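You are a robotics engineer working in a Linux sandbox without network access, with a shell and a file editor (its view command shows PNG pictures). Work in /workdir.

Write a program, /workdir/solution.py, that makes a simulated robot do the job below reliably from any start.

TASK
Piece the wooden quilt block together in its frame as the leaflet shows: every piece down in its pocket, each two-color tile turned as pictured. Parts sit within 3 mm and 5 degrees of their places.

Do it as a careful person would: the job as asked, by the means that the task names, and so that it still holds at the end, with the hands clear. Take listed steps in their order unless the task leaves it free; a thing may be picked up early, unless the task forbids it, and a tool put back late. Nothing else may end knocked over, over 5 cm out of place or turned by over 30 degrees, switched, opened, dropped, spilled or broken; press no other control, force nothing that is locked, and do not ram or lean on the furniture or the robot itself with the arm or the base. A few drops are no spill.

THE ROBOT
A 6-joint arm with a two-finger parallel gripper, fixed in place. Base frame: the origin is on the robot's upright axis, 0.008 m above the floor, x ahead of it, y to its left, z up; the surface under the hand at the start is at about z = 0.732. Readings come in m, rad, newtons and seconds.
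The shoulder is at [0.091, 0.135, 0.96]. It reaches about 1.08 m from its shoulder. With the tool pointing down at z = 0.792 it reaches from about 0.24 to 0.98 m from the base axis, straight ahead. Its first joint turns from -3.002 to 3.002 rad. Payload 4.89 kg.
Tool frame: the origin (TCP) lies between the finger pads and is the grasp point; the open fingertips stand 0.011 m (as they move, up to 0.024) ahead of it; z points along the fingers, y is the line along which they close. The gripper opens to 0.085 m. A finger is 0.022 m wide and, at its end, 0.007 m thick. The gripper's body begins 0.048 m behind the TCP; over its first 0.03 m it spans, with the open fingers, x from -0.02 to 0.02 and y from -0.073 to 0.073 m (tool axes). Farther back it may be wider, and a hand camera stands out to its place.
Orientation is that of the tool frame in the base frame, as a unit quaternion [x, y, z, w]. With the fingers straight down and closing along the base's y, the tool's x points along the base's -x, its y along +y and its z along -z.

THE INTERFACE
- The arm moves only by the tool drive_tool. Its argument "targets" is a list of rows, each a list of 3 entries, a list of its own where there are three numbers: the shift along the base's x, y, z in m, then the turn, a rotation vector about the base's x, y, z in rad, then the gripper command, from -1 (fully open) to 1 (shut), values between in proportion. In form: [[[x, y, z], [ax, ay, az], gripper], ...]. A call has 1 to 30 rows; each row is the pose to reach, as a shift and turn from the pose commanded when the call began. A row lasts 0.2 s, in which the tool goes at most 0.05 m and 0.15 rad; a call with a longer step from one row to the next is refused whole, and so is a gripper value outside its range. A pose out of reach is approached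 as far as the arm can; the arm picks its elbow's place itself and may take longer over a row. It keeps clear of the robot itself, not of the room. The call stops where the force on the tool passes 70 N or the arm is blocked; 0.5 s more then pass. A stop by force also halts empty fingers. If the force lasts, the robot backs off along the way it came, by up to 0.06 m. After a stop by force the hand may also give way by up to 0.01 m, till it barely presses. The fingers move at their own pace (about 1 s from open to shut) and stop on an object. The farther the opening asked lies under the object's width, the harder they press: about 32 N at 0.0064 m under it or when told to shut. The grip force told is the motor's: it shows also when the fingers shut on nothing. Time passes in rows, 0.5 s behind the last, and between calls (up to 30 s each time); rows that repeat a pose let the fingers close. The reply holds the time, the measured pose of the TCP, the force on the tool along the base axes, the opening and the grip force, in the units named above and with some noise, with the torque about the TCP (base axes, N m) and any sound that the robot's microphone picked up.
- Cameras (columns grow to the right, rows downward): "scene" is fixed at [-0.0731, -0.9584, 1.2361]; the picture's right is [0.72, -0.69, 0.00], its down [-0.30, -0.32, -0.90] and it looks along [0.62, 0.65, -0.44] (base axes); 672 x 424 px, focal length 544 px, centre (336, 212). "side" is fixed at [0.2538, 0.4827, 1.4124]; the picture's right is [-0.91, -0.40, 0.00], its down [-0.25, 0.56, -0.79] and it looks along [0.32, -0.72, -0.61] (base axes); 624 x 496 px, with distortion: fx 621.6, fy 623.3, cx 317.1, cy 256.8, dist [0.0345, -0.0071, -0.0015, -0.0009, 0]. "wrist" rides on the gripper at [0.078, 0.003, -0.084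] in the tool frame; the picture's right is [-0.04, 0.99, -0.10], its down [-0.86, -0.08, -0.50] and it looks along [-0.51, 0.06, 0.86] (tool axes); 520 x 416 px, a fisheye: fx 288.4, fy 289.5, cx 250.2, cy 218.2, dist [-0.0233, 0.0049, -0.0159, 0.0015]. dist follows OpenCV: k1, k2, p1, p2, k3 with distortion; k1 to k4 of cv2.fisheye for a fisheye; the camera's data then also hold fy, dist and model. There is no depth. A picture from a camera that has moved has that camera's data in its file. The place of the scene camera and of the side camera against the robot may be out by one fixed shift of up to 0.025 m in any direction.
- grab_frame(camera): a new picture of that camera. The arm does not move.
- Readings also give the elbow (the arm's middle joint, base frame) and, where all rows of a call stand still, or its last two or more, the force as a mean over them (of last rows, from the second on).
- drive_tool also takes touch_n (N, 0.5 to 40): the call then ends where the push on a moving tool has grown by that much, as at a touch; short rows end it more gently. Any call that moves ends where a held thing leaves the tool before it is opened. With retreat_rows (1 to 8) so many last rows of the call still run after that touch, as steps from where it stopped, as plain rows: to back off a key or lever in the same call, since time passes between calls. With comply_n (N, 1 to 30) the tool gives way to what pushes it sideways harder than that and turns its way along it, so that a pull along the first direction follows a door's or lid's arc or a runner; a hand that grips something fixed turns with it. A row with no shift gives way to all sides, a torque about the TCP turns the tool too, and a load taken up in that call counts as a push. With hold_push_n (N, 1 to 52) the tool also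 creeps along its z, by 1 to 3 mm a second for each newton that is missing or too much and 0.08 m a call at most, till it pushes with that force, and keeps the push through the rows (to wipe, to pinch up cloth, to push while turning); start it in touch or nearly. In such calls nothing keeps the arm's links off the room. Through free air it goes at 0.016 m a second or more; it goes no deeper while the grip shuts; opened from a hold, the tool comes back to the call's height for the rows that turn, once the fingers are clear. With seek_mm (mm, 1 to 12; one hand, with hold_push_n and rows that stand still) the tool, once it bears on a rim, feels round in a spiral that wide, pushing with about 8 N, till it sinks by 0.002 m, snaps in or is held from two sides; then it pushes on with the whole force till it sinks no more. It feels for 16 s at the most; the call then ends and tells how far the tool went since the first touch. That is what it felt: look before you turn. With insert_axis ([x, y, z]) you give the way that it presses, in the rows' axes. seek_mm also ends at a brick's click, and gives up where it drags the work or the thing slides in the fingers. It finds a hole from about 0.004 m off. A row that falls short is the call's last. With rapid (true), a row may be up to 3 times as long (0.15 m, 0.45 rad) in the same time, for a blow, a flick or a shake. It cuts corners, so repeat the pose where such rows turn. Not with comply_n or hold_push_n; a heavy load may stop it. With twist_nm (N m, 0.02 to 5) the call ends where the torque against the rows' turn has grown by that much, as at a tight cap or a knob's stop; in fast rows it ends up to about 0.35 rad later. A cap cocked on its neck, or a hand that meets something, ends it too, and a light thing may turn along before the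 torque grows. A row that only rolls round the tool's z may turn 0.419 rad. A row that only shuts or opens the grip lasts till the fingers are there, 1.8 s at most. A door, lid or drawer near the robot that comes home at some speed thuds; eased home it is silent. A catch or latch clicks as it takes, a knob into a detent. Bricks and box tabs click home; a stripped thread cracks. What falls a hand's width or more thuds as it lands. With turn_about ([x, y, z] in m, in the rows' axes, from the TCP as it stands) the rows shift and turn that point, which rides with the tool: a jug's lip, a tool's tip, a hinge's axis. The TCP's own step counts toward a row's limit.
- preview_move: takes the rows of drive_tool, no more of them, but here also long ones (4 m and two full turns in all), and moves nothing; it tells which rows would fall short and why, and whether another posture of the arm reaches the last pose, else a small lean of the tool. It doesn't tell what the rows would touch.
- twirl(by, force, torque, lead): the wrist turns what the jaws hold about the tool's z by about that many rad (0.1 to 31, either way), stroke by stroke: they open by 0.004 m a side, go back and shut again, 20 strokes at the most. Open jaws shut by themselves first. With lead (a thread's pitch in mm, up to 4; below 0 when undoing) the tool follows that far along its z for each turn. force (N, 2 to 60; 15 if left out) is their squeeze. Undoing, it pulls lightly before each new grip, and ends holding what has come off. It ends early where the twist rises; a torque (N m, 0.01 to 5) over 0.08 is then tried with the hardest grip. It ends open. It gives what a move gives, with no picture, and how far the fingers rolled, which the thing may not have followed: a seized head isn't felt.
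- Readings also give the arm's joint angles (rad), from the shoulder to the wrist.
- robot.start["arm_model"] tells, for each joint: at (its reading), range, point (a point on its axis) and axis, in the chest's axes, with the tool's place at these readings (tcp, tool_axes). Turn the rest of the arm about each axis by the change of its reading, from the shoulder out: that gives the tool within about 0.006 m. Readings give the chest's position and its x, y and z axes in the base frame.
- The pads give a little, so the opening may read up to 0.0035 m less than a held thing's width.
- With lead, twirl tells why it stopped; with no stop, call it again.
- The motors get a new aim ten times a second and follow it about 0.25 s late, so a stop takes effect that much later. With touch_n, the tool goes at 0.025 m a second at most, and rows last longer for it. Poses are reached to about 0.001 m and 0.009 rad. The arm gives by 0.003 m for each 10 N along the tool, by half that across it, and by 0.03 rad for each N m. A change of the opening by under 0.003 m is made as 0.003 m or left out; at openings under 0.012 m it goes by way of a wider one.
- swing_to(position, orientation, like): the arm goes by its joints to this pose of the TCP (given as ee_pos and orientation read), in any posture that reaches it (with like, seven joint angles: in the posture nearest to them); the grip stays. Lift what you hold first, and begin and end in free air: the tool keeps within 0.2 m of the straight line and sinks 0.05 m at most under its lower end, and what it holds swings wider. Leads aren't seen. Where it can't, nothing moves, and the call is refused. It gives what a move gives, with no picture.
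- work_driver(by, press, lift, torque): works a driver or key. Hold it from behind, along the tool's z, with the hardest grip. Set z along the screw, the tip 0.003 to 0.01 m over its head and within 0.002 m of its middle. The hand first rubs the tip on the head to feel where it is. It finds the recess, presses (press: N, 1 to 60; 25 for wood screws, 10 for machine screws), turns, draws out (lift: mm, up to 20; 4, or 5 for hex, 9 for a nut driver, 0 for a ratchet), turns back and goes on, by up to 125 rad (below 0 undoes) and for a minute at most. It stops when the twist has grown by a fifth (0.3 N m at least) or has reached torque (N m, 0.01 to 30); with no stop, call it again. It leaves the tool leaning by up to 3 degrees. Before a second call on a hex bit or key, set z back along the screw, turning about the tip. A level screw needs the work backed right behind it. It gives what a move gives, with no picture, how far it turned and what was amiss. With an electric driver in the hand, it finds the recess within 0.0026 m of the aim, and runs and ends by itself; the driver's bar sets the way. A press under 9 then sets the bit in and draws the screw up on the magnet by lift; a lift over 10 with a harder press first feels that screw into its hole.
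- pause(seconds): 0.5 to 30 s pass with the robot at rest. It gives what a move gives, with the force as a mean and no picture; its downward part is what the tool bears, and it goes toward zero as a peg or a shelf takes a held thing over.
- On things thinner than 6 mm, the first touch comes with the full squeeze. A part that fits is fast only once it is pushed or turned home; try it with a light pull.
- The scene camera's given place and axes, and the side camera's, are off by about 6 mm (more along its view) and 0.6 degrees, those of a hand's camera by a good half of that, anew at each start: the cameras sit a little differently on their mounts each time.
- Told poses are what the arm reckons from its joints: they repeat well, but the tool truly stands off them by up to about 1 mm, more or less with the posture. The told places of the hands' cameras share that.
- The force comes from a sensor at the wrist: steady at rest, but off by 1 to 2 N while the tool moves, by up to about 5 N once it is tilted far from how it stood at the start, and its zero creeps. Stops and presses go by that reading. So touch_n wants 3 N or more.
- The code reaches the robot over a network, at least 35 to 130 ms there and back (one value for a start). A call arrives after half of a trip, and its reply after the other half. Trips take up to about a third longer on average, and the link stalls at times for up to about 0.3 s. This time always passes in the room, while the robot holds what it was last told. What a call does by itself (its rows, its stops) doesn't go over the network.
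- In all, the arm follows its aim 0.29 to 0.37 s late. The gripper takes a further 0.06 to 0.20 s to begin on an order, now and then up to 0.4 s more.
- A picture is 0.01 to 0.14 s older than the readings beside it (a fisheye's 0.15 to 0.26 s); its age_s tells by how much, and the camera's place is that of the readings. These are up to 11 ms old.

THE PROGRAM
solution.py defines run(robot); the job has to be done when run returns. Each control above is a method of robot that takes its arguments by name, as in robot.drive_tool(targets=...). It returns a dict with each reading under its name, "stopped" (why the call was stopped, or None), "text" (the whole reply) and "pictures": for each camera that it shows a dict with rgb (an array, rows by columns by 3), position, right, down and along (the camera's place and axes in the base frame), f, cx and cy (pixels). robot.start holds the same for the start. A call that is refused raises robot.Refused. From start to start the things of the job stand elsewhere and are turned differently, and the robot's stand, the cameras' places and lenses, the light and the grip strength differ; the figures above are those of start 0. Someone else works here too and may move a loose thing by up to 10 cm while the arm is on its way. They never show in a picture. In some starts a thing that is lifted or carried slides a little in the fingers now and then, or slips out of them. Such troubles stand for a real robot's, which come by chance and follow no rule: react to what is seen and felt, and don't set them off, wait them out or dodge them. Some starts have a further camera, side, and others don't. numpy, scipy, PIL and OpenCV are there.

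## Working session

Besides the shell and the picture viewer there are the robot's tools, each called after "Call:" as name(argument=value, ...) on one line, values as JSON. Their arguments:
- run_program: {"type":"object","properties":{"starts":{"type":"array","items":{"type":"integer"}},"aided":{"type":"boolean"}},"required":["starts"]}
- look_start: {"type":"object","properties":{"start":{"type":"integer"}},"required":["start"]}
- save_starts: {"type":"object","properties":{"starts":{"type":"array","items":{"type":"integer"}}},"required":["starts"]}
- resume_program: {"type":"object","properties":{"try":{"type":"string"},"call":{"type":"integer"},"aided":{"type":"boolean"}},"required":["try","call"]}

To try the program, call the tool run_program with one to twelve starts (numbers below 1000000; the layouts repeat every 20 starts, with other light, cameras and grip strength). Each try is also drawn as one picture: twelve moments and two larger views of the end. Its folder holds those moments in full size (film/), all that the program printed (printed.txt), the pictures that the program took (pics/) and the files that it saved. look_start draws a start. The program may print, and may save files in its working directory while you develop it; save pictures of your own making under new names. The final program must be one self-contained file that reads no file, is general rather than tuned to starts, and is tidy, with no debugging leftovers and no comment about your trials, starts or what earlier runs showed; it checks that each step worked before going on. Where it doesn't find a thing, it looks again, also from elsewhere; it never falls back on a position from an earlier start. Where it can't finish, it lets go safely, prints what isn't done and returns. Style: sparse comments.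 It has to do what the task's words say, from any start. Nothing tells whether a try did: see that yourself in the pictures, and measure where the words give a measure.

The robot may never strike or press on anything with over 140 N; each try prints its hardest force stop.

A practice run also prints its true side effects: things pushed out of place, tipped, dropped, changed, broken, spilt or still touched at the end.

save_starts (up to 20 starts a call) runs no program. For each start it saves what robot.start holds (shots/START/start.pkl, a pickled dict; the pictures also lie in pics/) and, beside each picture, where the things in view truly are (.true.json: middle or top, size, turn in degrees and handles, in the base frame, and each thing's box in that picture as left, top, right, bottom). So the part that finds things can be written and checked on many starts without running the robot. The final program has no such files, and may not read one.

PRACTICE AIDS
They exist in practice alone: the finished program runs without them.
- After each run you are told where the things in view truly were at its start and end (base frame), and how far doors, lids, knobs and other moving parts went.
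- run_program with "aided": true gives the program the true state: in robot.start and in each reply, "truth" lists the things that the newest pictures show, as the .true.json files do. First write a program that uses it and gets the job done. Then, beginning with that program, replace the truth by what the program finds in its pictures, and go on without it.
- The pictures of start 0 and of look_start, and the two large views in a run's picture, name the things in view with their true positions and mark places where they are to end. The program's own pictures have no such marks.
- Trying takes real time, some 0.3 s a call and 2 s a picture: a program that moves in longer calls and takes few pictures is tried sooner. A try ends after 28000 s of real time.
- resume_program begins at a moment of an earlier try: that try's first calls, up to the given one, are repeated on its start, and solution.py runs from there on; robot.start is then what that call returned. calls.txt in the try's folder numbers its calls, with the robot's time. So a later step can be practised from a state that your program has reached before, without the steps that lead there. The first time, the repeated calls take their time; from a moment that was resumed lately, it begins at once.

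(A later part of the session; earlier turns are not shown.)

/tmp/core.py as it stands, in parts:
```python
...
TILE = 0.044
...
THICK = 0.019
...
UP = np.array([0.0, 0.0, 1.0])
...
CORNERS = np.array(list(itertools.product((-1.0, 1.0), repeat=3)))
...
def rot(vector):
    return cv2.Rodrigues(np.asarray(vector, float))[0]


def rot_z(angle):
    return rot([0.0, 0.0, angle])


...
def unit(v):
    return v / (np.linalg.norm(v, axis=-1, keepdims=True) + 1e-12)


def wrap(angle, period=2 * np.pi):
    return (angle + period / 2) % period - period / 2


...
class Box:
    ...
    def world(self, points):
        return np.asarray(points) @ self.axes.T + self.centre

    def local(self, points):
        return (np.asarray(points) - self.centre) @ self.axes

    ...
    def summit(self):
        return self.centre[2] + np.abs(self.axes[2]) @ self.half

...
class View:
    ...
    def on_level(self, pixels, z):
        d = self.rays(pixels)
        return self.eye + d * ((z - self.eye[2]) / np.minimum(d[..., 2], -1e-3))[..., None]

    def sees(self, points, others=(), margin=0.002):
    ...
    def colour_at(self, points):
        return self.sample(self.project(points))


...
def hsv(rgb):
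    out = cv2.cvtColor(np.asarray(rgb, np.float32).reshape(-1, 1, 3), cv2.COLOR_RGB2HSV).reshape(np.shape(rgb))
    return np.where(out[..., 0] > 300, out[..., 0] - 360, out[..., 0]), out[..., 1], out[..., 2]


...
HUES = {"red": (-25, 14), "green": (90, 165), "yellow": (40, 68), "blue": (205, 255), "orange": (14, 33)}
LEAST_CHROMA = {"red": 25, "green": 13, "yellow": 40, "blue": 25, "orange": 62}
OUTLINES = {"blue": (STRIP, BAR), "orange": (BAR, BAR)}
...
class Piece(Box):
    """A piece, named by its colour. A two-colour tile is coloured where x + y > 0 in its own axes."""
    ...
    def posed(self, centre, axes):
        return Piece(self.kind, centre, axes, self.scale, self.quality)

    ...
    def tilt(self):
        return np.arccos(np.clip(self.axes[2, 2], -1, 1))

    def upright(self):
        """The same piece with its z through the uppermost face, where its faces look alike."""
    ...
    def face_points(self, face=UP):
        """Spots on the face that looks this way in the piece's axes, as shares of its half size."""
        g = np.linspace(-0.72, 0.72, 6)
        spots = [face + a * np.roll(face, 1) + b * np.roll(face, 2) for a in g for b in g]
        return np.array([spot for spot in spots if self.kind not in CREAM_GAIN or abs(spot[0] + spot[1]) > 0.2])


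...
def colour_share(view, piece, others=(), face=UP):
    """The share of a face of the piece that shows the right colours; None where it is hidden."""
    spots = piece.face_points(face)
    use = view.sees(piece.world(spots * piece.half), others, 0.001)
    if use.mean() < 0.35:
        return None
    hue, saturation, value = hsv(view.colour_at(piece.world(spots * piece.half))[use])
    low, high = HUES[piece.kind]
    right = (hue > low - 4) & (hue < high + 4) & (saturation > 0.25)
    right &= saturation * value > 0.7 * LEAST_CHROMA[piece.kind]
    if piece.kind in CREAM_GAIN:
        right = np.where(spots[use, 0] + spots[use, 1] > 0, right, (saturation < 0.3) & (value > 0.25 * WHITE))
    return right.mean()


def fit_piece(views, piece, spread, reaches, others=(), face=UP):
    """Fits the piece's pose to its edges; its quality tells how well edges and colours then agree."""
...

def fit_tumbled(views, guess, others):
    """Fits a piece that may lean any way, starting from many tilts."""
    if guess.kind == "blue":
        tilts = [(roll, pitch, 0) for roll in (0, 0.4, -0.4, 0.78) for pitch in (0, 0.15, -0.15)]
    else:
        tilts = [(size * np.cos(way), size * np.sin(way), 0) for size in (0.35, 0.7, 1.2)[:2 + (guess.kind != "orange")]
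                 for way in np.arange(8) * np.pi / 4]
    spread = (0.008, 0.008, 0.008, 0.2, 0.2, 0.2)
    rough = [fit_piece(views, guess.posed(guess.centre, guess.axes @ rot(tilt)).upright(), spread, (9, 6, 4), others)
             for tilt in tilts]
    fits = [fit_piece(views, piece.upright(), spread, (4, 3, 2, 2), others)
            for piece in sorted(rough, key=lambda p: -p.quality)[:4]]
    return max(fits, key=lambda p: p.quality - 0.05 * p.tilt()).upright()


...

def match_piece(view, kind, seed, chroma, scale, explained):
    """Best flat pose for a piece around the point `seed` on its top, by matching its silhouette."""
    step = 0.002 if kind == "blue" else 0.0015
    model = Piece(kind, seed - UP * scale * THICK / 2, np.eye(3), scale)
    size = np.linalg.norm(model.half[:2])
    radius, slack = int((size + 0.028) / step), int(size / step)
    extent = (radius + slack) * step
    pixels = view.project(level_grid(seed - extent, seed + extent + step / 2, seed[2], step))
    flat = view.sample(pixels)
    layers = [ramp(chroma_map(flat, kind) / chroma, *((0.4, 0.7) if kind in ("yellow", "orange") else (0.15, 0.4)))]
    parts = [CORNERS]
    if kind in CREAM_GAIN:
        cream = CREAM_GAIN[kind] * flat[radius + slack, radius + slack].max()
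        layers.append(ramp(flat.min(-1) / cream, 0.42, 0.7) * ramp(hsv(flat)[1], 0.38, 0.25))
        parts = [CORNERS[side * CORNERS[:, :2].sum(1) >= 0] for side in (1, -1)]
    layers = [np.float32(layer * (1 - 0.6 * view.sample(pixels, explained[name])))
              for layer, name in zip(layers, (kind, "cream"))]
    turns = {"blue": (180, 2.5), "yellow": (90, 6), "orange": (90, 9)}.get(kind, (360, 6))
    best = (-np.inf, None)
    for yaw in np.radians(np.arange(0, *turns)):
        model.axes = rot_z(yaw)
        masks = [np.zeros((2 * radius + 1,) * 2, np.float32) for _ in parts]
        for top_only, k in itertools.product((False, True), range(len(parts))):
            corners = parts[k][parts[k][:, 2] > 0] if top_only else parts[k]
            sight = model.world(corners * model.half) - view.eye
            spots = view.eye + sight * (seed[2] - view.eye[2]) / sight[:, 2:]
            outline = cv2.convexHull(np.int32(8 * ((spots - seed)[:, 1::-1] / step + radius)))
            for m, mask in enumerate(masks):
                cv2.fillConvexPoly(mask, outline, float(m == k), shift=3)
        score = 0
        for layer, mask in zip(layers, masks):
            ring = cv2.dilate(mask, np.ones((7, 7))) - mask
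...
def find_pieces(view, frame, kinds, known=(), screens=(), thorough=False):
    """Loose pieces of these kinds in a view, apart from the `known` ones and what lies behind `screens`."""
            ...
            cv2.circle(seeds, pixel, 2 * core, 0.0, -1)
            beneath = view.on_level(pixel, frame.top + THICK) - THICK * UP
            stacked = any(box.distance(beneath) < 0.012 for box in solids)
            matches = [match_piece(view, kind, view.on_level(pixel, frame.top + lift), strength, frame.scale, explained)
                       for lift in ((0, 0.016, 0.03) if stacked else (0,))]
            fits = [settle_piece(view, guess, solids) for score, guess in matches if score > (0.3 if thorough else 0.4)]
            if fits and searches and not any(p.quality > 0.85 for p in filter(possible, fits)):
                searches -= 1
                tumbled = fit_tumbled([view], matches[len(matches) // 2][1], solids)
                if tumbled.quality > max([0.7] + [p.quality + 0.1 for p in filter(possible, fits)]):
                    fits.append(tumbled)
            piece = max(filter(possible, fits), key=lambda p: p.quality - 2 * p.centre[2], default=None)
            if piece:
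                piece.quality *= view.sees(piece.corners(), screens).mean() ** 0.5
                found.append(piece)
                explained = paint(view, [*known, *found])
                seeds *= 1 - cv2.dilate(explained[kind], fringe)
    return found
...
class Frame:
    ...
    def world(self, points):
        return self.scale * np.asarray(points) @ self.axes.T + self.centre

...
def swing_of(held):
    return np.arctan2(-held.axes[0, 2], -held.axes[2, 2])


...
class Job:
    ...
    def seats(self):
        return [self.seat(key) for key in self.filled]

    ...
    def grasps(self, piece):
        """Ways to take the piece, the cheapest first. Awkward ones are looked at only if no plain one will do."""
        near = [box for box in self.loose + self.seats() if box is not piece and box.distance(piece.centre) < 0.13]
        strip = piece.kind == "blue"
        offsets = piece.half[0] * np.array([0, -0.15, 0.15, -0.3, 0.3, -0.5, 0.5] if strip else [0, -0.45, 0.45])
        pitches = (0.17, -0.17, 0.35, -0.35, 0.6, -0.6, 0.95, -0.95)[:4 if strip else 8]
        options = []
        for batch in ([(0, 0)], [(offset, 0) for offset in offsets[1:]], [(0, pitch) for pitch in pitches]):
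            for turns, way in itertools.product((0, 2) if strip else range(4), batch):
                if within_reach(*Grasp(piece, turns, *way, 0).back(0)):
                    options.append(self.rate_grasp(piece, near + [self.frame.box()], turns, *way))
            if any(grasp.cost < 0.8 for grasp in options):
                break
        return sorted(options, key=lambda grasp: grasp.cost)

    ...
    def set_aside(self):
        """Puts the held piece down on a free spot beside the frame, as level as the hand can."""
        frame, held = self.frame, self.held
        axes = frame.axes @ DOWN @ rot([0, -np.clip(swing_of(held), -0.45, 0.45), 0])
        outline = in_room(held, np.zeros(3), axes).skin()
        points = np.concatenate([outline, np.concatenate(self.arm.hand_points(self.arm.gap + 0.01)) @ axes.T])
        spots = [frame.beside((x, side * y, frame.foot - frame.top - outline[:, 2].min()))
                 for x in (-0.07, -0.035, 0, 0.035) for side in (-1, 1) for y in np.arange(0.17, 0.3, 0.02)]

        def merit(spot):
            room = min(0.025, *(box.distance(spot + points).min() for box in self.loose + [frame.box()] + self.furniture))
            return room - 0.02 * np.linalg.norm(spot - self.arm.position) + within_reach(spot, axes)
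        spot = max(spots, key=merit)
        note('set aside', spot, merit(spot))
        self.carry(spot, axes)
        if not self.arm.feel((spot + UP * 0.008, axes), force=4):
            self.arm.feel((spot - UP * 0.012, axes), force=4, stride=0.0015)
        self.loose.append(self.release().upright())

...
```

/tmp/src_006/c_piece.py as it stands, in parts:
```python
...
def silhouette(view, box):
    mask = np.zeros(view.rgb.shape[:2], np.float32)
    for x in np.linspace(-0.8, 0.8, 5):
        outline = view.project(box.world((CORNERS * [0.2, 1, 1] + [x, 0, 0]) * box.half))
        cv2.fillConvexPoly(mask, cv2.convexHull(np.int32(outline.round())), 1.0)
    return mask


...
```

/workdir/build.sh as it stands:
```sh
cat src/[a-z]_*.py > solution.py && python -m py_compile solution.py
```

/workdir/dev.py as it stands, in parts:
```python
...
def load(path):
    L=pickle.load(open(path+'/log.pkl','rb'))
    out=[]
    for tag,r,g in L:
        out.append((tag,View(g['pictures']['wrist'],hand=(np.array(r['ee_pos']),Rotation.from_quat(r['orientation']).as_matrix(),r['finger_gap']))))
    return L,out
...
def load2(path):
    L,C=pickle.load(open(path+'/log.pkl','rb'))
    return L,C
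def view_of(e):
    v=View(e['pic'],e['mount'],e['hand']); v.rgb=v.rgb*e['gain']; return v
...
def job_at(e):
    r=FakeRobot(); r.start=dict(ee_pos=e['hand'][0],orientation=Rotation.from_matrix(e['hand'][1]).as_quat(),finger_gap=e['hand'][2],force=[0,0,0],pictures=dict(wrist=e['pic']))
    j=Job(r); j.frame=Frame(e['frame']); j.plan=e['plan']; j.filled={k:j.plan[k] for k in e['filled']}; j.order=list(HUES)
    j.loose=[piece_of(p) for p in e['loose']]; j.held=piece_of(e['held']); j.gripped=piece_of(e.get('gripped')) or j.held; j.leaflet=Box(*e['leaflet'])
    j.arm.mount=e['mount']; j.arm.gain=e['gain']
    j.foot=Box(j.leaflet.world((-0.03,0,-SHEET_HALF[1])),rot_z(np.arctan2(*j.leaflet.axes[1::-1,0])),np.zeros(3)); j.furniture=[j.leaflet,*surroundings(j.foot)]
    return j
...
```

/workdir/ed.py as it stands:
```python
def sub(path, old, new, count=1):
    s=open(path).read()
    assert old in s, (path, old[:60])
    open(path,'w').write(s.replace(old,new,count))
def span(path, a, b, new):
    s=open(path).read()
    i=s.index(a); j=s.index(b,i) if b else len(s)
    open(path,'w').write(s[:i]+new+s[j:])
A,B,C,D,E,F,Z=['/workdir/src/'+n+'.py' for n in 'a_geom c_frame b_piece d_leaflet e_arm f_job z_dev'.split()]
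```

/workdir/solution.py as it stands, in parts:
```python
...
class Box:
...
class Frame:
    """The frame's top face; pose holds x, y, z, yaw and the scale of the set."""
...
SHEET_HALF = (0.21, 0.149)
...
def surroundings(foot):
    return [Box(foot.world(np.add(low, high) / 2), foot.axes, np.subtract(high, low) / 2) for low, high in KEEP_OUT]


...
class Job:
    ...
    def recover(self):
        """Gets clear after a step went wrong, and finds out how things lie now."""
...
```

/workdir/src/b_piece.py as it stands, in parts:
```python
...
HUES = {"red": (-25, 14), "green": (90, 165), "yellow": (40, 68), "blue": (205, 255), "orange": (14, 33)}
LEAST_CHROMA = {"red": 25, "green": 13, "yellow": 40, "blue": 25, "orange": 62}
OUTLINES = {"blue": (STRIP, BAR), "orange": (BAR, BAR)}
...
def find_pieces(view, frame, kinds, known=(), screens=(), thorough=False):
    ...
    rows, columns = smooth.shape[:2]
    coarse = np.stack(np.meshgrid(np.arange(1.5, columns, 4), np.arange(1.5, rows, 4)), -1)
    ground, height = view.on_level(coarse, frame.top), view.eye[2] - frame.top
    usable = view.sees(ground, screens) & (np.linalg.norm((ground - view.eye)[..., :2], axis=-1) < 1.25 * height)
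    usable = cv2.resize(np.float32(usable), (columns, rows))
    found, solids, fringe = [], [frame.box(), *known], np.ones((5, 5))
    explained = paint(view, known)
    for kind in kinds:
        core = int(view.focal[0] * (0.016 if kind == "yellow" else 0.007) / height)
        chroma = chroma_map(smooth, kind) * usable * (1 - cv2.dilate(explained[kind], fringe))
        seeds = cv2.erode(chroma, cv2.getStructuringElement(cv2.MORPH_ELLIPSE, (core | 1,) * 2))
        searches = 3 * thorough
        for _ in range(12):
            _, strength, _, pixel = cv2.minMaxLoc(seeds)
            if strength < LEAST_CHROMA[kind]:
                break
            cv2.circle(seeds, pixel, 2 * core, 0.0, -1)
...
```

View /tmp/a.png

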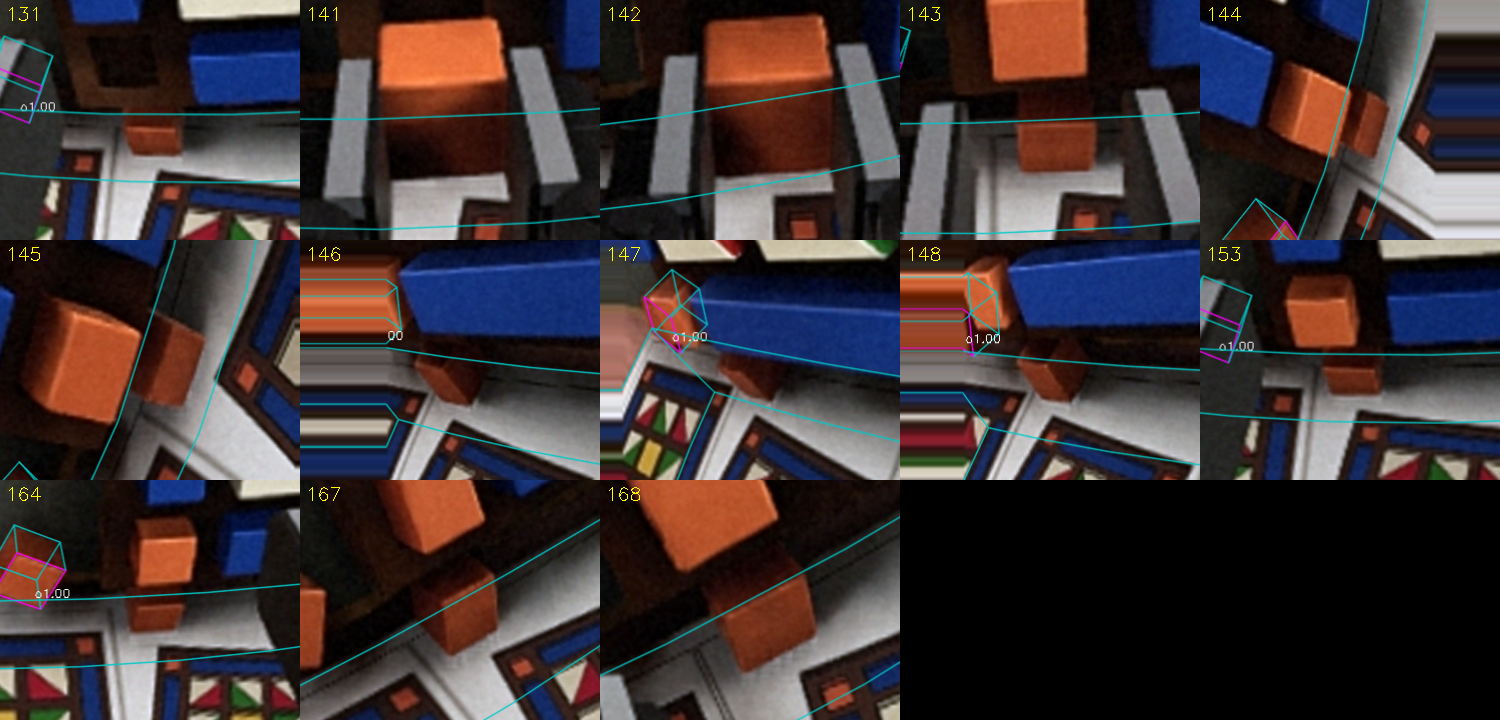

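```bash
cd /workdir && for d in runs/0*; do n=$(grep -c "stop:.*left the tool" $d/notes.txt 2>/dev/null); i=$(grep -c INJECTED $d/notes.txt 2>/dev/null); echo -n "${d#runs/}:$((n-i)) "; done; echo; cat > t24.py <<'E'
from dev import *
L,C=load2('runs/010_start25')
c0=np.array([0.756,-0.363,0.762])
for i in (131,144,153,164,167,168):
    e=L[i]; v=view_of(e); j=job_at(e)
    h,s,val=hsv(v.colour_at(c0+np.array([[0,0,0],[.004,.004,0],[-.004,-.004,0]])).mean(0))
    fr=hsv(v.colour_at(j.frame.world([[0.087,0,0],[0.029,0.029,0],[-.087,-.087,0]])))
    core.LEAST_CHROMA['orange']=40
    P=find_pieces(v,j.frame,['orange'],j.seats(),j.furniture,True)
    print(i,h,s,val,s*val,'frame',fr[0],fr[1]*fr[2],[(p.centre,round(p.quality,2)) for p in P])
E
python t24.py
cat > t29.py <<'E'
from dev import *
import os
# collect views of tilted pieces with truth
cases=[]
for run in sorted(glob.glob('runs/0*_start*')):
    if run<'runs/006': continue
    L,C=load2(run); seen={}
    for i,e in enumerate(L):
        if not e['leaflet'] or e['held'] or not e['truth']: continue
        v=None
        for t in e['truth']:
            kind=t['name'].split()[0]
            if kind not in HUES: continue
            tl=t['tilt']; per=180 if 'tile' in t['name'] else 90
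            if abs(wrap(tl,per))<12: continue
            v=v or view_of(e); c=np.array(t['centre'])
            if not v.sees(c+CORNERS*.02).all() or unit(v.eye-c)[2]<.72 or e['hand'][2]<.08: continue
            key=(kind,tuple((c*200).round()))
            seen[key]=seen.get(key,0)+1
            if seen[key]<=(6 if abs(tl-90)<10 else 2): cases.append((run[5:],i,kind,c,abs(wrap(tl,per)),{k:x for k,x in e.items() if k!='truth'}))
pickle.dump(cases,open('/tmp/tilted.pkl','wb')); print(len(cases))
E
python t29.py
cat > t30.py <<'E'
from dev import *
from multiprocessing import Pool
cv2.setNumThreads(1)
cases=pickle.load(open('/tmp/tilted.pkl','rb'))
def one(n):
    run,i,kind,c,tl,e=cases[n]; v=view_of(e); j=job_at(e)
    known=j.seats()+[p for p in j.loose if np.linalg.norm(p.centre-c)>.02 and p.quality>.9]
    P=[p for p in find_pieces(v,j.frame,[kind],known,j.furniture,True) if np.linalg.norm(p.centre-c)<.03]
    if not P: return 0,'%s v%d %s t%d none'%(run,i,kind,tl)
    p=max(P,key=lambda p:p.quality); d=1000*np.linalg.norm(p.centre-c); dt=np.degrees(p.tilt())
    return d<8 and abs(dt-tl)<8,'%s v%d %s t%d: d%.0f t%.0f q%.2f'%(run,i,kind,tl,d,dt,p.quality)
t=time.time()
R=Pool(2).map(one,range(len(cases)))
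print(sum(r[0] for r in R),len(R),time.time()-t); print('\n'.join(r[1] for r in R if not r[0]))
E
OMP_NUM_THREADS=1 python t30.py
```

```text
002_start0:0 004_start12:0 004_start16:0 004_start19:0 004_start22:0 004_start3:0 004_start5:0 005_start1:1 006_start1:2 006_start19:0 006_start2:0 006_start7:2 007_start10:0 007_start2:0 007_start4:0 007_start6:1 007_start8:0 007_start9:0 008_start1:0 008_start11:0 008_start13:0 008_start14:2 008_start15:0 008_start17:0 008_start18:0 008_start7:0 009_start20:0 009_start23:0 009_start25:0 009_start28:0 009_start31:0 009_start32:0 009_start36:1 009_start39:1 010_start20:0 010_start22:0 010_start23:0 010_start25:0 010_start30:0 010_start31:0 010_start36:1 010_start37:0 010_start38:1 010_start39:3 
131 14.141761 0.7072033 109.12942 77.17669 frame [46.4433 18.2759 19.028 ] [17.8843 14.201  23.9547] [(array([ 0.6375, -0.4012,  0.7499]), np.float64(0.75))]
144 14.66655 0.74994826 102.21923 76.659134 frame [54.3759 21.6116 12.8958] [18.7186 24.0881 22.9116] [(array([ 0.6418, -0.4047,  0.742 ]), np.float64(0.85)), (array([ 0.7347, -0.4151,  0.7509]), np.float64(1.0))]
153 13.815064 0.74708086 88.080505 65.80326 frame [45.3519 11.2271 16.545 ] [18.285  11.5814 22.3907] []
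164 14.03558 0.73369783 99.24323 72.814545 frame [56.5997 12.7209 17.4414] [11.3654 14.4074 22.3398] [(array([ 0.7342, -0.4147,  0.7508]), np.float64(1.0))]
167 14.447913 0.77399904 97.95806 75.81944 frame [-22.0289   0.      63.6751] [3.4805 0.     3.7878] [(array([ 0.7339, -0.4147,  0.7508]), np.float64(0.96))]
168 14.447851 0.76629925 99.16736 75.991875 frame [13.2338 52.5423 44.6306] [ 5.2233 17.9317  2.4534] [(array([ 0.7339, -0.4155,  0.7509]), np.float64(1.0)), (array([ 0.7451, -0.3649,  0.7666]), np.float64(0.97))]
114
75 114 47.15987849235535
006_start1 v62 blue t44: d8 t45 q1.00
006_start1 v70 blue t38: d4 t17 q0.93
006_start1 v71 blue t38: d11 t0 q0.99
006_start19 v12 green t13: d1 t0 q0.96
006_start19 v99 orange t25: d2 t0 q1.00
006_start19 v100 orange t25: d3 t0 q0.97
006_start2 v10 red t14: d2 t0 q0.79
007_start10 v104 orange t25: d2 t0 q1.00
007_start10 v105 orange t25: d2 t10 q0.94
007_start2 v10 red t14: d8 t13 q0.95
007_start4 v101 orange t26 none
007_start4 v103 orange t26 none
008_start7 v11 red t12: d3 t0 q0.76
009_start20 v76 blue t35: d1 t0 q0.83
009_start23 v12 yellow t15: d3 t0 q0.88
009_start32 v69 red t28: d10 t12 q0.88
009_start32 v140 blue t30: d4 t16 q0.87
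009_start39 v128 orange t28: d1 t3 q0.92
009_start39 v133 orange t28: d2 t7 q0.90
010_start22 v14 red t14: d2 t0 q0.79
010_start22 v101 orange t35: d3 t0 q1.00
010_start22 v119 orange t40: d2 t31 q1.00
010_start23 v12 yellow t15: d4 t0 q0.88
010_start23 v15 yellow t90 none
010_start23 v16 yellow t90: d5 t70 q0.87
010_start23 v17 yellow t90: d10 t36 q0.82
010_start23 v19 yellow t90: d4 t80 q0.88
010_start23 v20 yellow t90: d16 t0 q0.52
010_start23 v39 yellow t90: d14 t80 q0.71
010_start23 v40 yellow t90: d5 t72 q0.88
010_start23 v41 yellow t90: d9 t35 q0.81
010_start23 v43 yellow t90: d4 t79 q0.91
010_start23 v44 yellow t90: d18 t0 q0.51
010_start36 v135 orange t31: d2 t0 q1.00
010_start36 v140 orange t31: d7 t39 q0.94
010_start37 v136 orange t40: d11 t6 q1.00
010_start37 v140 orange t40: d7 t12 q1.00
010_start37 v153 orange t25: d2 t0 q1.00
010_start37 v157 orange t25: d3 t0 q0.92
```

```bash
cd /workdir && cat > /tmp/e3.py <<'E'
from ed import *
sub(C,'''def match_piece(view, kind, seed, chroma, scale, explained):
    """Best flat pose for a piece around the point `seed` on its top, by matching its silhouette."""
    step = 0.002 if kind == "blue" else 0.0015
    model = Piece(kind, seed - UP * scale * THICK / 2, np.eye(3), scale)
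''','''def match_piece(view, kind, seed, chroma, scale, explained, roll=0.0):
    """Best place and heading for a piece around the point `seed` on its top, by matching its silhouette."""
    step = 0.002 if kind == "blue" else 0.0015
    model = Piece(kind, seed, rot([roll, 0, 0]), scale)
    model.centre[2] -= model.summit() - seed[2]
''')
sub(C,'''"yellow": (90, 6), "orange"''','''"yellow": (180 if roll else 90, 6), "orange"''')
sub(C,'''        model.axes = rot_z(yaw)
''','''        model.axes = rot_z(yaw) @ rot([roll, 0, 0])
        facing = model.local(view.eye)[2]
''')
sub(C,'parts[k][parts[k][:, 2] > 0] if top_only','parts[k][facing * parts[k][:, 2] > 0] if top_only')
sub(C,'''                tumbled = fit_tumbled([view], matches[len(matches) // 2][1], solids)
''','''                summit = view.on_level(pixel, frame.foot + frame.scale * TILE)
                standing = [match_piece(view, kind, summit, strength, frame.scale, explained, roll)[1]
                            for roll in (np.pi / 2, -np.pi / 2) if kind not in OUTLINES]
                tumbled = fit_tumbled([view], matches[len(matches) // 2][1], solids, standing)
''')
span(C,'def fit_tumbled(','    if guess.kind == "blue":','''def fit_tumbled(views, guess, others, more_guesses=()):
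    """Fits a piece that may lean any way, starting from many tilts."""
''')
sub(C,'''    rough = [fit_piece(views, guess.posed(guess.centre, guess.axes @ rot(tilt)).upright(), spread, (9, 6, 4), others)
             for tilt in tilts]
''','''    starts = [*more_guesses, *(guess.posed(guess.centre, guess.axes @ rot(tilt)) for tilt in tilts)]
    rough = [fit_piece(views, start.upright(), spread, (9, 6, 4), others) for start in starts]
''')
sub(C,'''    spots = piece.face_points(face)
''','''    spots = piece.face_points(face if piece.local(view.eye) @ face > 0 else -face)
''')
sub(F,'-np.clip(swing_of(held), -0.45, 0.45)','-np.clip(swing_of(held), -0.6, 0.6)')
sub(F,'''0.95, -0.95)[:4 if strip else 8]''','''0.95, -0.95, 1.4, -1.4)[:4 if strip else 10]''')
E
PYTHONPATH=/workdir python /tmp/e3.py && sh build.sh; OMP_NUM_THREADS=1 python t30.py | grep -v "orange\|blue"; cat > t24.py <<'E'
from dev import *
L,C=load2('runs/010_start25')
c0=np.array([0.756,-0.363,0.753])
om,os_,ot=core.match_piece,core.settle_piece,core.fit_tumbled
near=lambda p:np.linalg.norm(p.centre-c0)<.04
def m(*a):
    r=om(*a); near(r[1]) and print('  match',a[1],r[0],1000*(r[1].centre-c0)); return r
def s(*a):
    r=os_(*a); near(r) and print('  settle',r.quality,1000*(r.centre-c0),np.degrees(r.tilt())); return r
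def t(*a):
    r=ot(*a); near(r) and print('  tumbled',r.quality,1000*(r.centre-c0),np.degrees(r.tilt())); return r
core.match_piece,core.settle_piece,core.fit_tumbled=m,s,t
for i in (131,153,164):
    e=L[i]; v=view_of(e); j=job_at(e); print(i)
    core.LEAST_CHROMA['orange']=40
    P=find_pieces(v,j.frame,['orange'],j.seats(),j.furniture,True)
E
python t24.py
```

```text
85 114 53.102776765823364
006_start19 v12 green t13: d1 t0 q0.96
006_start2 v10 red t14: d2 t0 q0.79
007_start2 v10 red t14: d8 t13 q0.95
008_start7 v11 red t12: d3 t0 q0.76
009_start23 v12 yellow t15: d3 t0 q0.88
009_start32 v69 red t28: d10 t12 q0.88
010_start22 v14 red t14: d2 t0 q0.79
010_start23 v12 yellow t15: d4 t0 q0.88
131
153
164
```

```bash
cd /workdir && cat > t31.py <<'E'
from dev import *
from multiprocessing import Pool
cv2.setNumThreads(1)
# ghosts and misses of one kind over survey/inspect/pick views
kind=sys.argv[1]; core.LEAST_CHROMA[kind]=float(sys.argv[2])
def one(run):
    L,C=load2(run); out=[]; n=hit=0
    idx=sorted({int(l.split()[2][1:]) for l in open(run+'/notes.txt') if ' survey ' in l or ' inspect' in l})
    idx=idx[:5]+idx[5::max(1,len(idx)//6)]
    for i in idx:
        e=L[i]; v=view_of(e); j=job_at(e)
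        T=[np.array(t['centre']) for x in L for t in x['truth'] if t['name'].startswith(kind)]+[p[1] for x in L for p in x['loose'] if p[0]==kind and p[4]>.97]
        known=j.seats()+[p for p in j.loose if p.kind!=kind]
        for p in find_pieces(v,j.frame,[kind],known,j.furniture,True):
            if min(np.linalg.norm(p.centre-c) for c in T)>.015: out.append('%s v%d q%.2f %s'%(run[5:],i,p.quality,j.foot.local(p.centre).round(3)))
            else: hit+=1
    return hit,len(idx),out
R=Pool(2).map(one,sorted(glob.glob('runs/008_start*')+glob.glob('runs/010_start*')))
print(sum(r[0] for r in R),'hits in',sum(r[1] for r in R),'views; ghosts',sum(len(r[2]) for r in R)); print('\n'.join([x for r in R for x in r[2]][:int(sys.argv[3])]))
E
OMP_NUM_THREADS=1 python t31.py orange 62 20; sed -i 's/core = int(view.focal\[0\] \* (0.016 if kind == "yellow" else 0.007) \/ height)/core = int(view.focal[0] * {"yellow": 0.016, "orange": 0.0045}.get(kind, 0.007) \/ height)/' src/b_piece.py; python t24.py; OMP_NUM_THREADS=1 python t31.py orange 50 20
```

```text
189 hits in 160 views; ghosts 14
008_start1 v9 q0.71 [-0.334 -0.189  0.012]
008_start1 v10 q0.92 [-0.331 -0.182  0.011]
008_start13 v9 q0.86 [-0.336 -0.199  0.012]
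008_start13 v10 q0.83 [-0.336 -0.196  0.009]
008_start13 v15 q1.00 [-0.338 -0.195  0.013]
008_start13 v16 q0.87 [-0.339 -0.2    0.012]
008_start14 v9 q0.95 [-0.335 -0.251  0.008]
008_start7 v9 q1.00 [-0.339 -0.274  0.004]
008_start7 v60 q0.80 [-0.335 -0.272  0.013]
010_start20 v9 q0.87 [-0.278 -0.449  0.01 ]
010_start20 v12 q0.75 [-0.33   0.362  0.028]
010_start22 v9 q0.92 [-0.164 -0.452  0.01 ]
010_start31 v9 q0.83 [-0.333 -0.241  0.012]
010_start31 v10 q0.81 [-0.335 -0.237  0.011]
131
  match orange 0.50831896 [ 0.025   2.1958 -0.9522]
  match orange 0.4730415 [-16.3219   6.3821  15.0478]
  settle 1.0 [ 0.7478  1.7367 -0.8024] 1.2074182697257333e-06
  settle 0.5981481406423781 [-15.4446   5.3603  15.4898] 7.241681341150056
153
  match orange 0.31196034 [ 1.2309  1.5736 -0.9632]
  match orange 0.2912562 [-16.6969   4.8574  15.0368]
  settle 0.7638889253139496 [ 0.5663  1.7948 -0.8786] 1.4787793334710982e-06
  tumbled 0.9722222222222222 [-14.9496   7.2463  15.9914] 17.751115594784604
164
  match orange 0.29452488 [-1.6801  6.6176 -0.9669]
  match orange 0.2890204 [-16.1804   2.0163  15.0331]
193 hits in 160 views; ghosts 17
008_start1 v9 q0.71 [-0.334 -0.188  0.011]
008_start1 v10 q0.92 [-0.331 -0.182  0.011]
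008_start11 v10 q0.59 [-0.197  0.03   0.03 ]
008_start13 v9 q1.00 [-0.338 -0.198  0.008]
008_start13 v10 q0.99 [-0.336 -0.197  0.007]
008_start13 v15 q1.00 [-0.338 -0.194  0.013]
008_start13 v16 q0.87 [-0.339 -0.2    0.012]
008_start14 v9 q0.95 [-0.335 -0.251  0.008]
008_start7 v9 q1.00 [-0.338 -0.274  0.007]
008_start7 v60 q1.00 [-0.335 -0.273  0.013]
010_start20 v9 q0.87 [-0.278 -0.449  0.01 ]
010_start22 v9 q0.92 [-0.164 -0.452  0.01 ]
010_start25 v11 q0.52 [-0.137  0.004  0.028]
010_start25 v11 q0.53 [-0.281  0.118  0.029]
010_start30 v11 q0.51 [-0.169  0.039  0.029]
010_start31 v9 q0.93 [-0.332 -0.241  0.011]
010_start31 v10 q0.81 [-0.335 -0.237  0.011]
```

```bash
cd /workdir && sed -i 's/"orange": 62}/"orange": 55}/' src/b_piece.py && cat > resume.py <<'E'
from dev import *
import base64,os
run,i=sys.argv[1],int(sys.argv[2])
L,C=load2('runs/'+run); e={k:x for k,x in L[i].items() if k not in ('pic','truth')}
os.system('sh build.sh')
open('solution.py','a').write('''
_DROP = 0
def _prepare(j):
    import base64
    e = pickle.loads(base64.b64decode(%r))
    j.frame=Frame(e['frame']); j.plan=e['plan']; j.filled={k:j.plan[k] for k in j.plan if k in e['filled']}; j.order=%r
    j.loose=[Piece(*p) for p in e['loose']]; j.leaflet=Box(*e['leaflet']); j.arm.mount=e['mount']; j.arm.gain=e['gain']
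    j.foot=Box(j.leaflet.world((-0.03,0,-SHEET_HALF[1])),rot_z(np.arctan2(*j.leaflet.axes[1::-1,0])),np.zeros(3)); j.furniture=[j.leaflet,*surroundings(j.foot)]
    j.recover()
Job.prepare = _prepare
'''%(base64.b64encode(pickle.dumps(e)),sys.argv[3].split(',')))
calls=[l for l in open(f'runs/{run}/calls.txt') if 'grab_frame' in l]
print(calls[i])
E
python resume.py 010_start23 15 yellow,green
```

```text
39 74.5 s grab_frame
```

```bash
cd /workdir && wc -l src/* solution.py && cat build.sh && cat resume.py && cat src/z_dev.py
```

```text
   223 src/a_geom.py
   304 src/b_piece.py
   155 src/c_frame.py
   146 src/d_leaflet.py
   131 src/e_arm.py
   725 src/f_job.py
    52 src/z_dev.py
  1746 solution.py
  3482 total
cat src/[a-z]_*.py > solution.py && python -m py_compile solution.py
from dev import *
import base64,os
run,i=sys.argv[1],int(sys.argv[2])
L,C=load2('runs/'+run); e={k:x for k,x in L[i].items() if k not in ('pic','truth')}
os.system('sh build.sh')
open('solution.py','a').write('''
_DROP = 0
def _prepare(j):
    import base64
    e = pickle.loads(base64.b64decode(%r))
    j.frame=Frame(e['frame']); j.plan=e['plan']; j.filled={k:j.plan[k] for k in j.plan if k in e['filled']}; j.order=%r
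    j.loose=[Piece(*p) for p in e['loose']]; j.leaflet=Box(*e['leaflet']); j.arm.mount=e['mount']; j.arm.gain=e['gain']
    j.foot=Box(j.leaflet.world((-0.03,0,-SHEET_HALF[1])),rot_z(np.arctan2(*j.leaflet.axes[1::-1,0])),np.zeros(3)); j.furniture=[j.leaflet,*surroundings(j.foot)]
    j.recover()
Job.prepare = _prepare
'''%(base64.b64encode(pickle.dumps(e)),sys.argv[3].split(',')))
calls=[l for l in open(f'runs/{run}/calls.txt') if 'grab_frame' in l]
print(calls[i])


import pickle, time, traceback
np.set_printoptions(precision=3, suppress=True, linewidth=200)
_DROP = 0.22
_LOG = []
_CALLS = []
_T = [0, 0]
def note(*a):
    f = lambda x: '%.2f' % x if isinstance(x, (float, np.floating)) else np.array2string(x, precision=2 if np.abs(x).max() > 1.5 else 3) if isinstance(x, np.ndarray) else str(x)
    with open('notes.txt', 'a') as fh:
        fh.write('%4.0f c%d v%d ' % (_T[0], _T[1], len(_LOG) - 1) + ' '.join(map(f, a)) + '\n')
_run = run
_JOB = []
_init = Job.__init__
def _init2(self, robot):
    _JOB.append(self); _init(self, robot)
Job.__init__ = _init2
class _Spy:
    def __init__(self, r):
        self.r = r; self.start = r.start; self.Refused = r.Refused; self.last = r.start
        self.rng = np.random.default_rng(int(np.sum(r.start['pictures']['wrist']['rgb'], dtype=np.int64)))
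    def drive_tool(self, **k):
        j = _JOB[-1]; rows = k['targets']
        if _DROP and j.held and len(rows) > 6 and k.get('touch_n') in (None, 6) and self.rng.random() < (_DROP if 'touch_n' not in k else _DROP / 4):
            r = int(self.rng.integers(2, len(rows) - 1)); g = 1 - 2 * (j.arm.gap + 0.004) / MAX_GAP
            rows = [[a, b, g if i >= r - 1 else c] for i, (a, b, c) in enumerate(rows[:r + 2])]
            self.r.drive_tool(targets=rows); _T[1] += 2
            o = dict(self.r.drive_tool(targets=[[[0, 0, 0.02], [0, 0, 0], g]] * 2 + [[[0, 0, 0.02], [0, 0, 0], 1]]), stopped='INJECTED the held thing left the tool')
            note('    stop:', o['stopped'], r)
            return o
        o = self.r.drive_tool(**k); self.last = o; _T[0] = o['clock']; _T[1] += 1
        _CALLS.append((_T[1], k, {a: b for a, b in o.items() if a not in ('pictures', 'truth')}))
        extra = [l for l in o['text'].split('\n') if 'sound' in l or 'heard' in l or 'thud' in l]
        if o['stopped'] or extra: note('    stop:', o['stopped'], extra, o['force'])
        return o
    def grab_frame(self, camera):
        o = self.r.grab_frame(camera=camera); _T[1] += 1
        j = _JOB[-1]; d = lambda p: p and (p.kind, p.centre, p.axes, p.scale, p.quality)
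        _LOG.append(dict(pic=o['pictures'][camera], truth=o.get('truth'), hand=(*j.arm.pose, j.arm.gap), mount=j.arm.mount, gain=j.arm.gain,
                         frame=j.frame and j.frame.pose, held=d(j.held), gripped=d(j.gripped), order=j.order, loose=[d(p) for p in j.loose], filled=set(j.filled), plan=dict(j.plan),
                         leaflet=j.leaflet and (j.leaflet.centre, j.leaflet.axes, j.leaflet.half)))
        return o
def run(robot):
    t = time.time()
    try:
        _run(_Spy(robot))
    except Exception:
        note('CRASH', traceback.format_exc()); raise
    finally:
        note('END', len(_JOB[-1].filled), 'real', time.time() - t, 'cpu', time.process_time())
        pickle.dump((_LOG, _CALLS), open('log.pkl', 'wb'))
```

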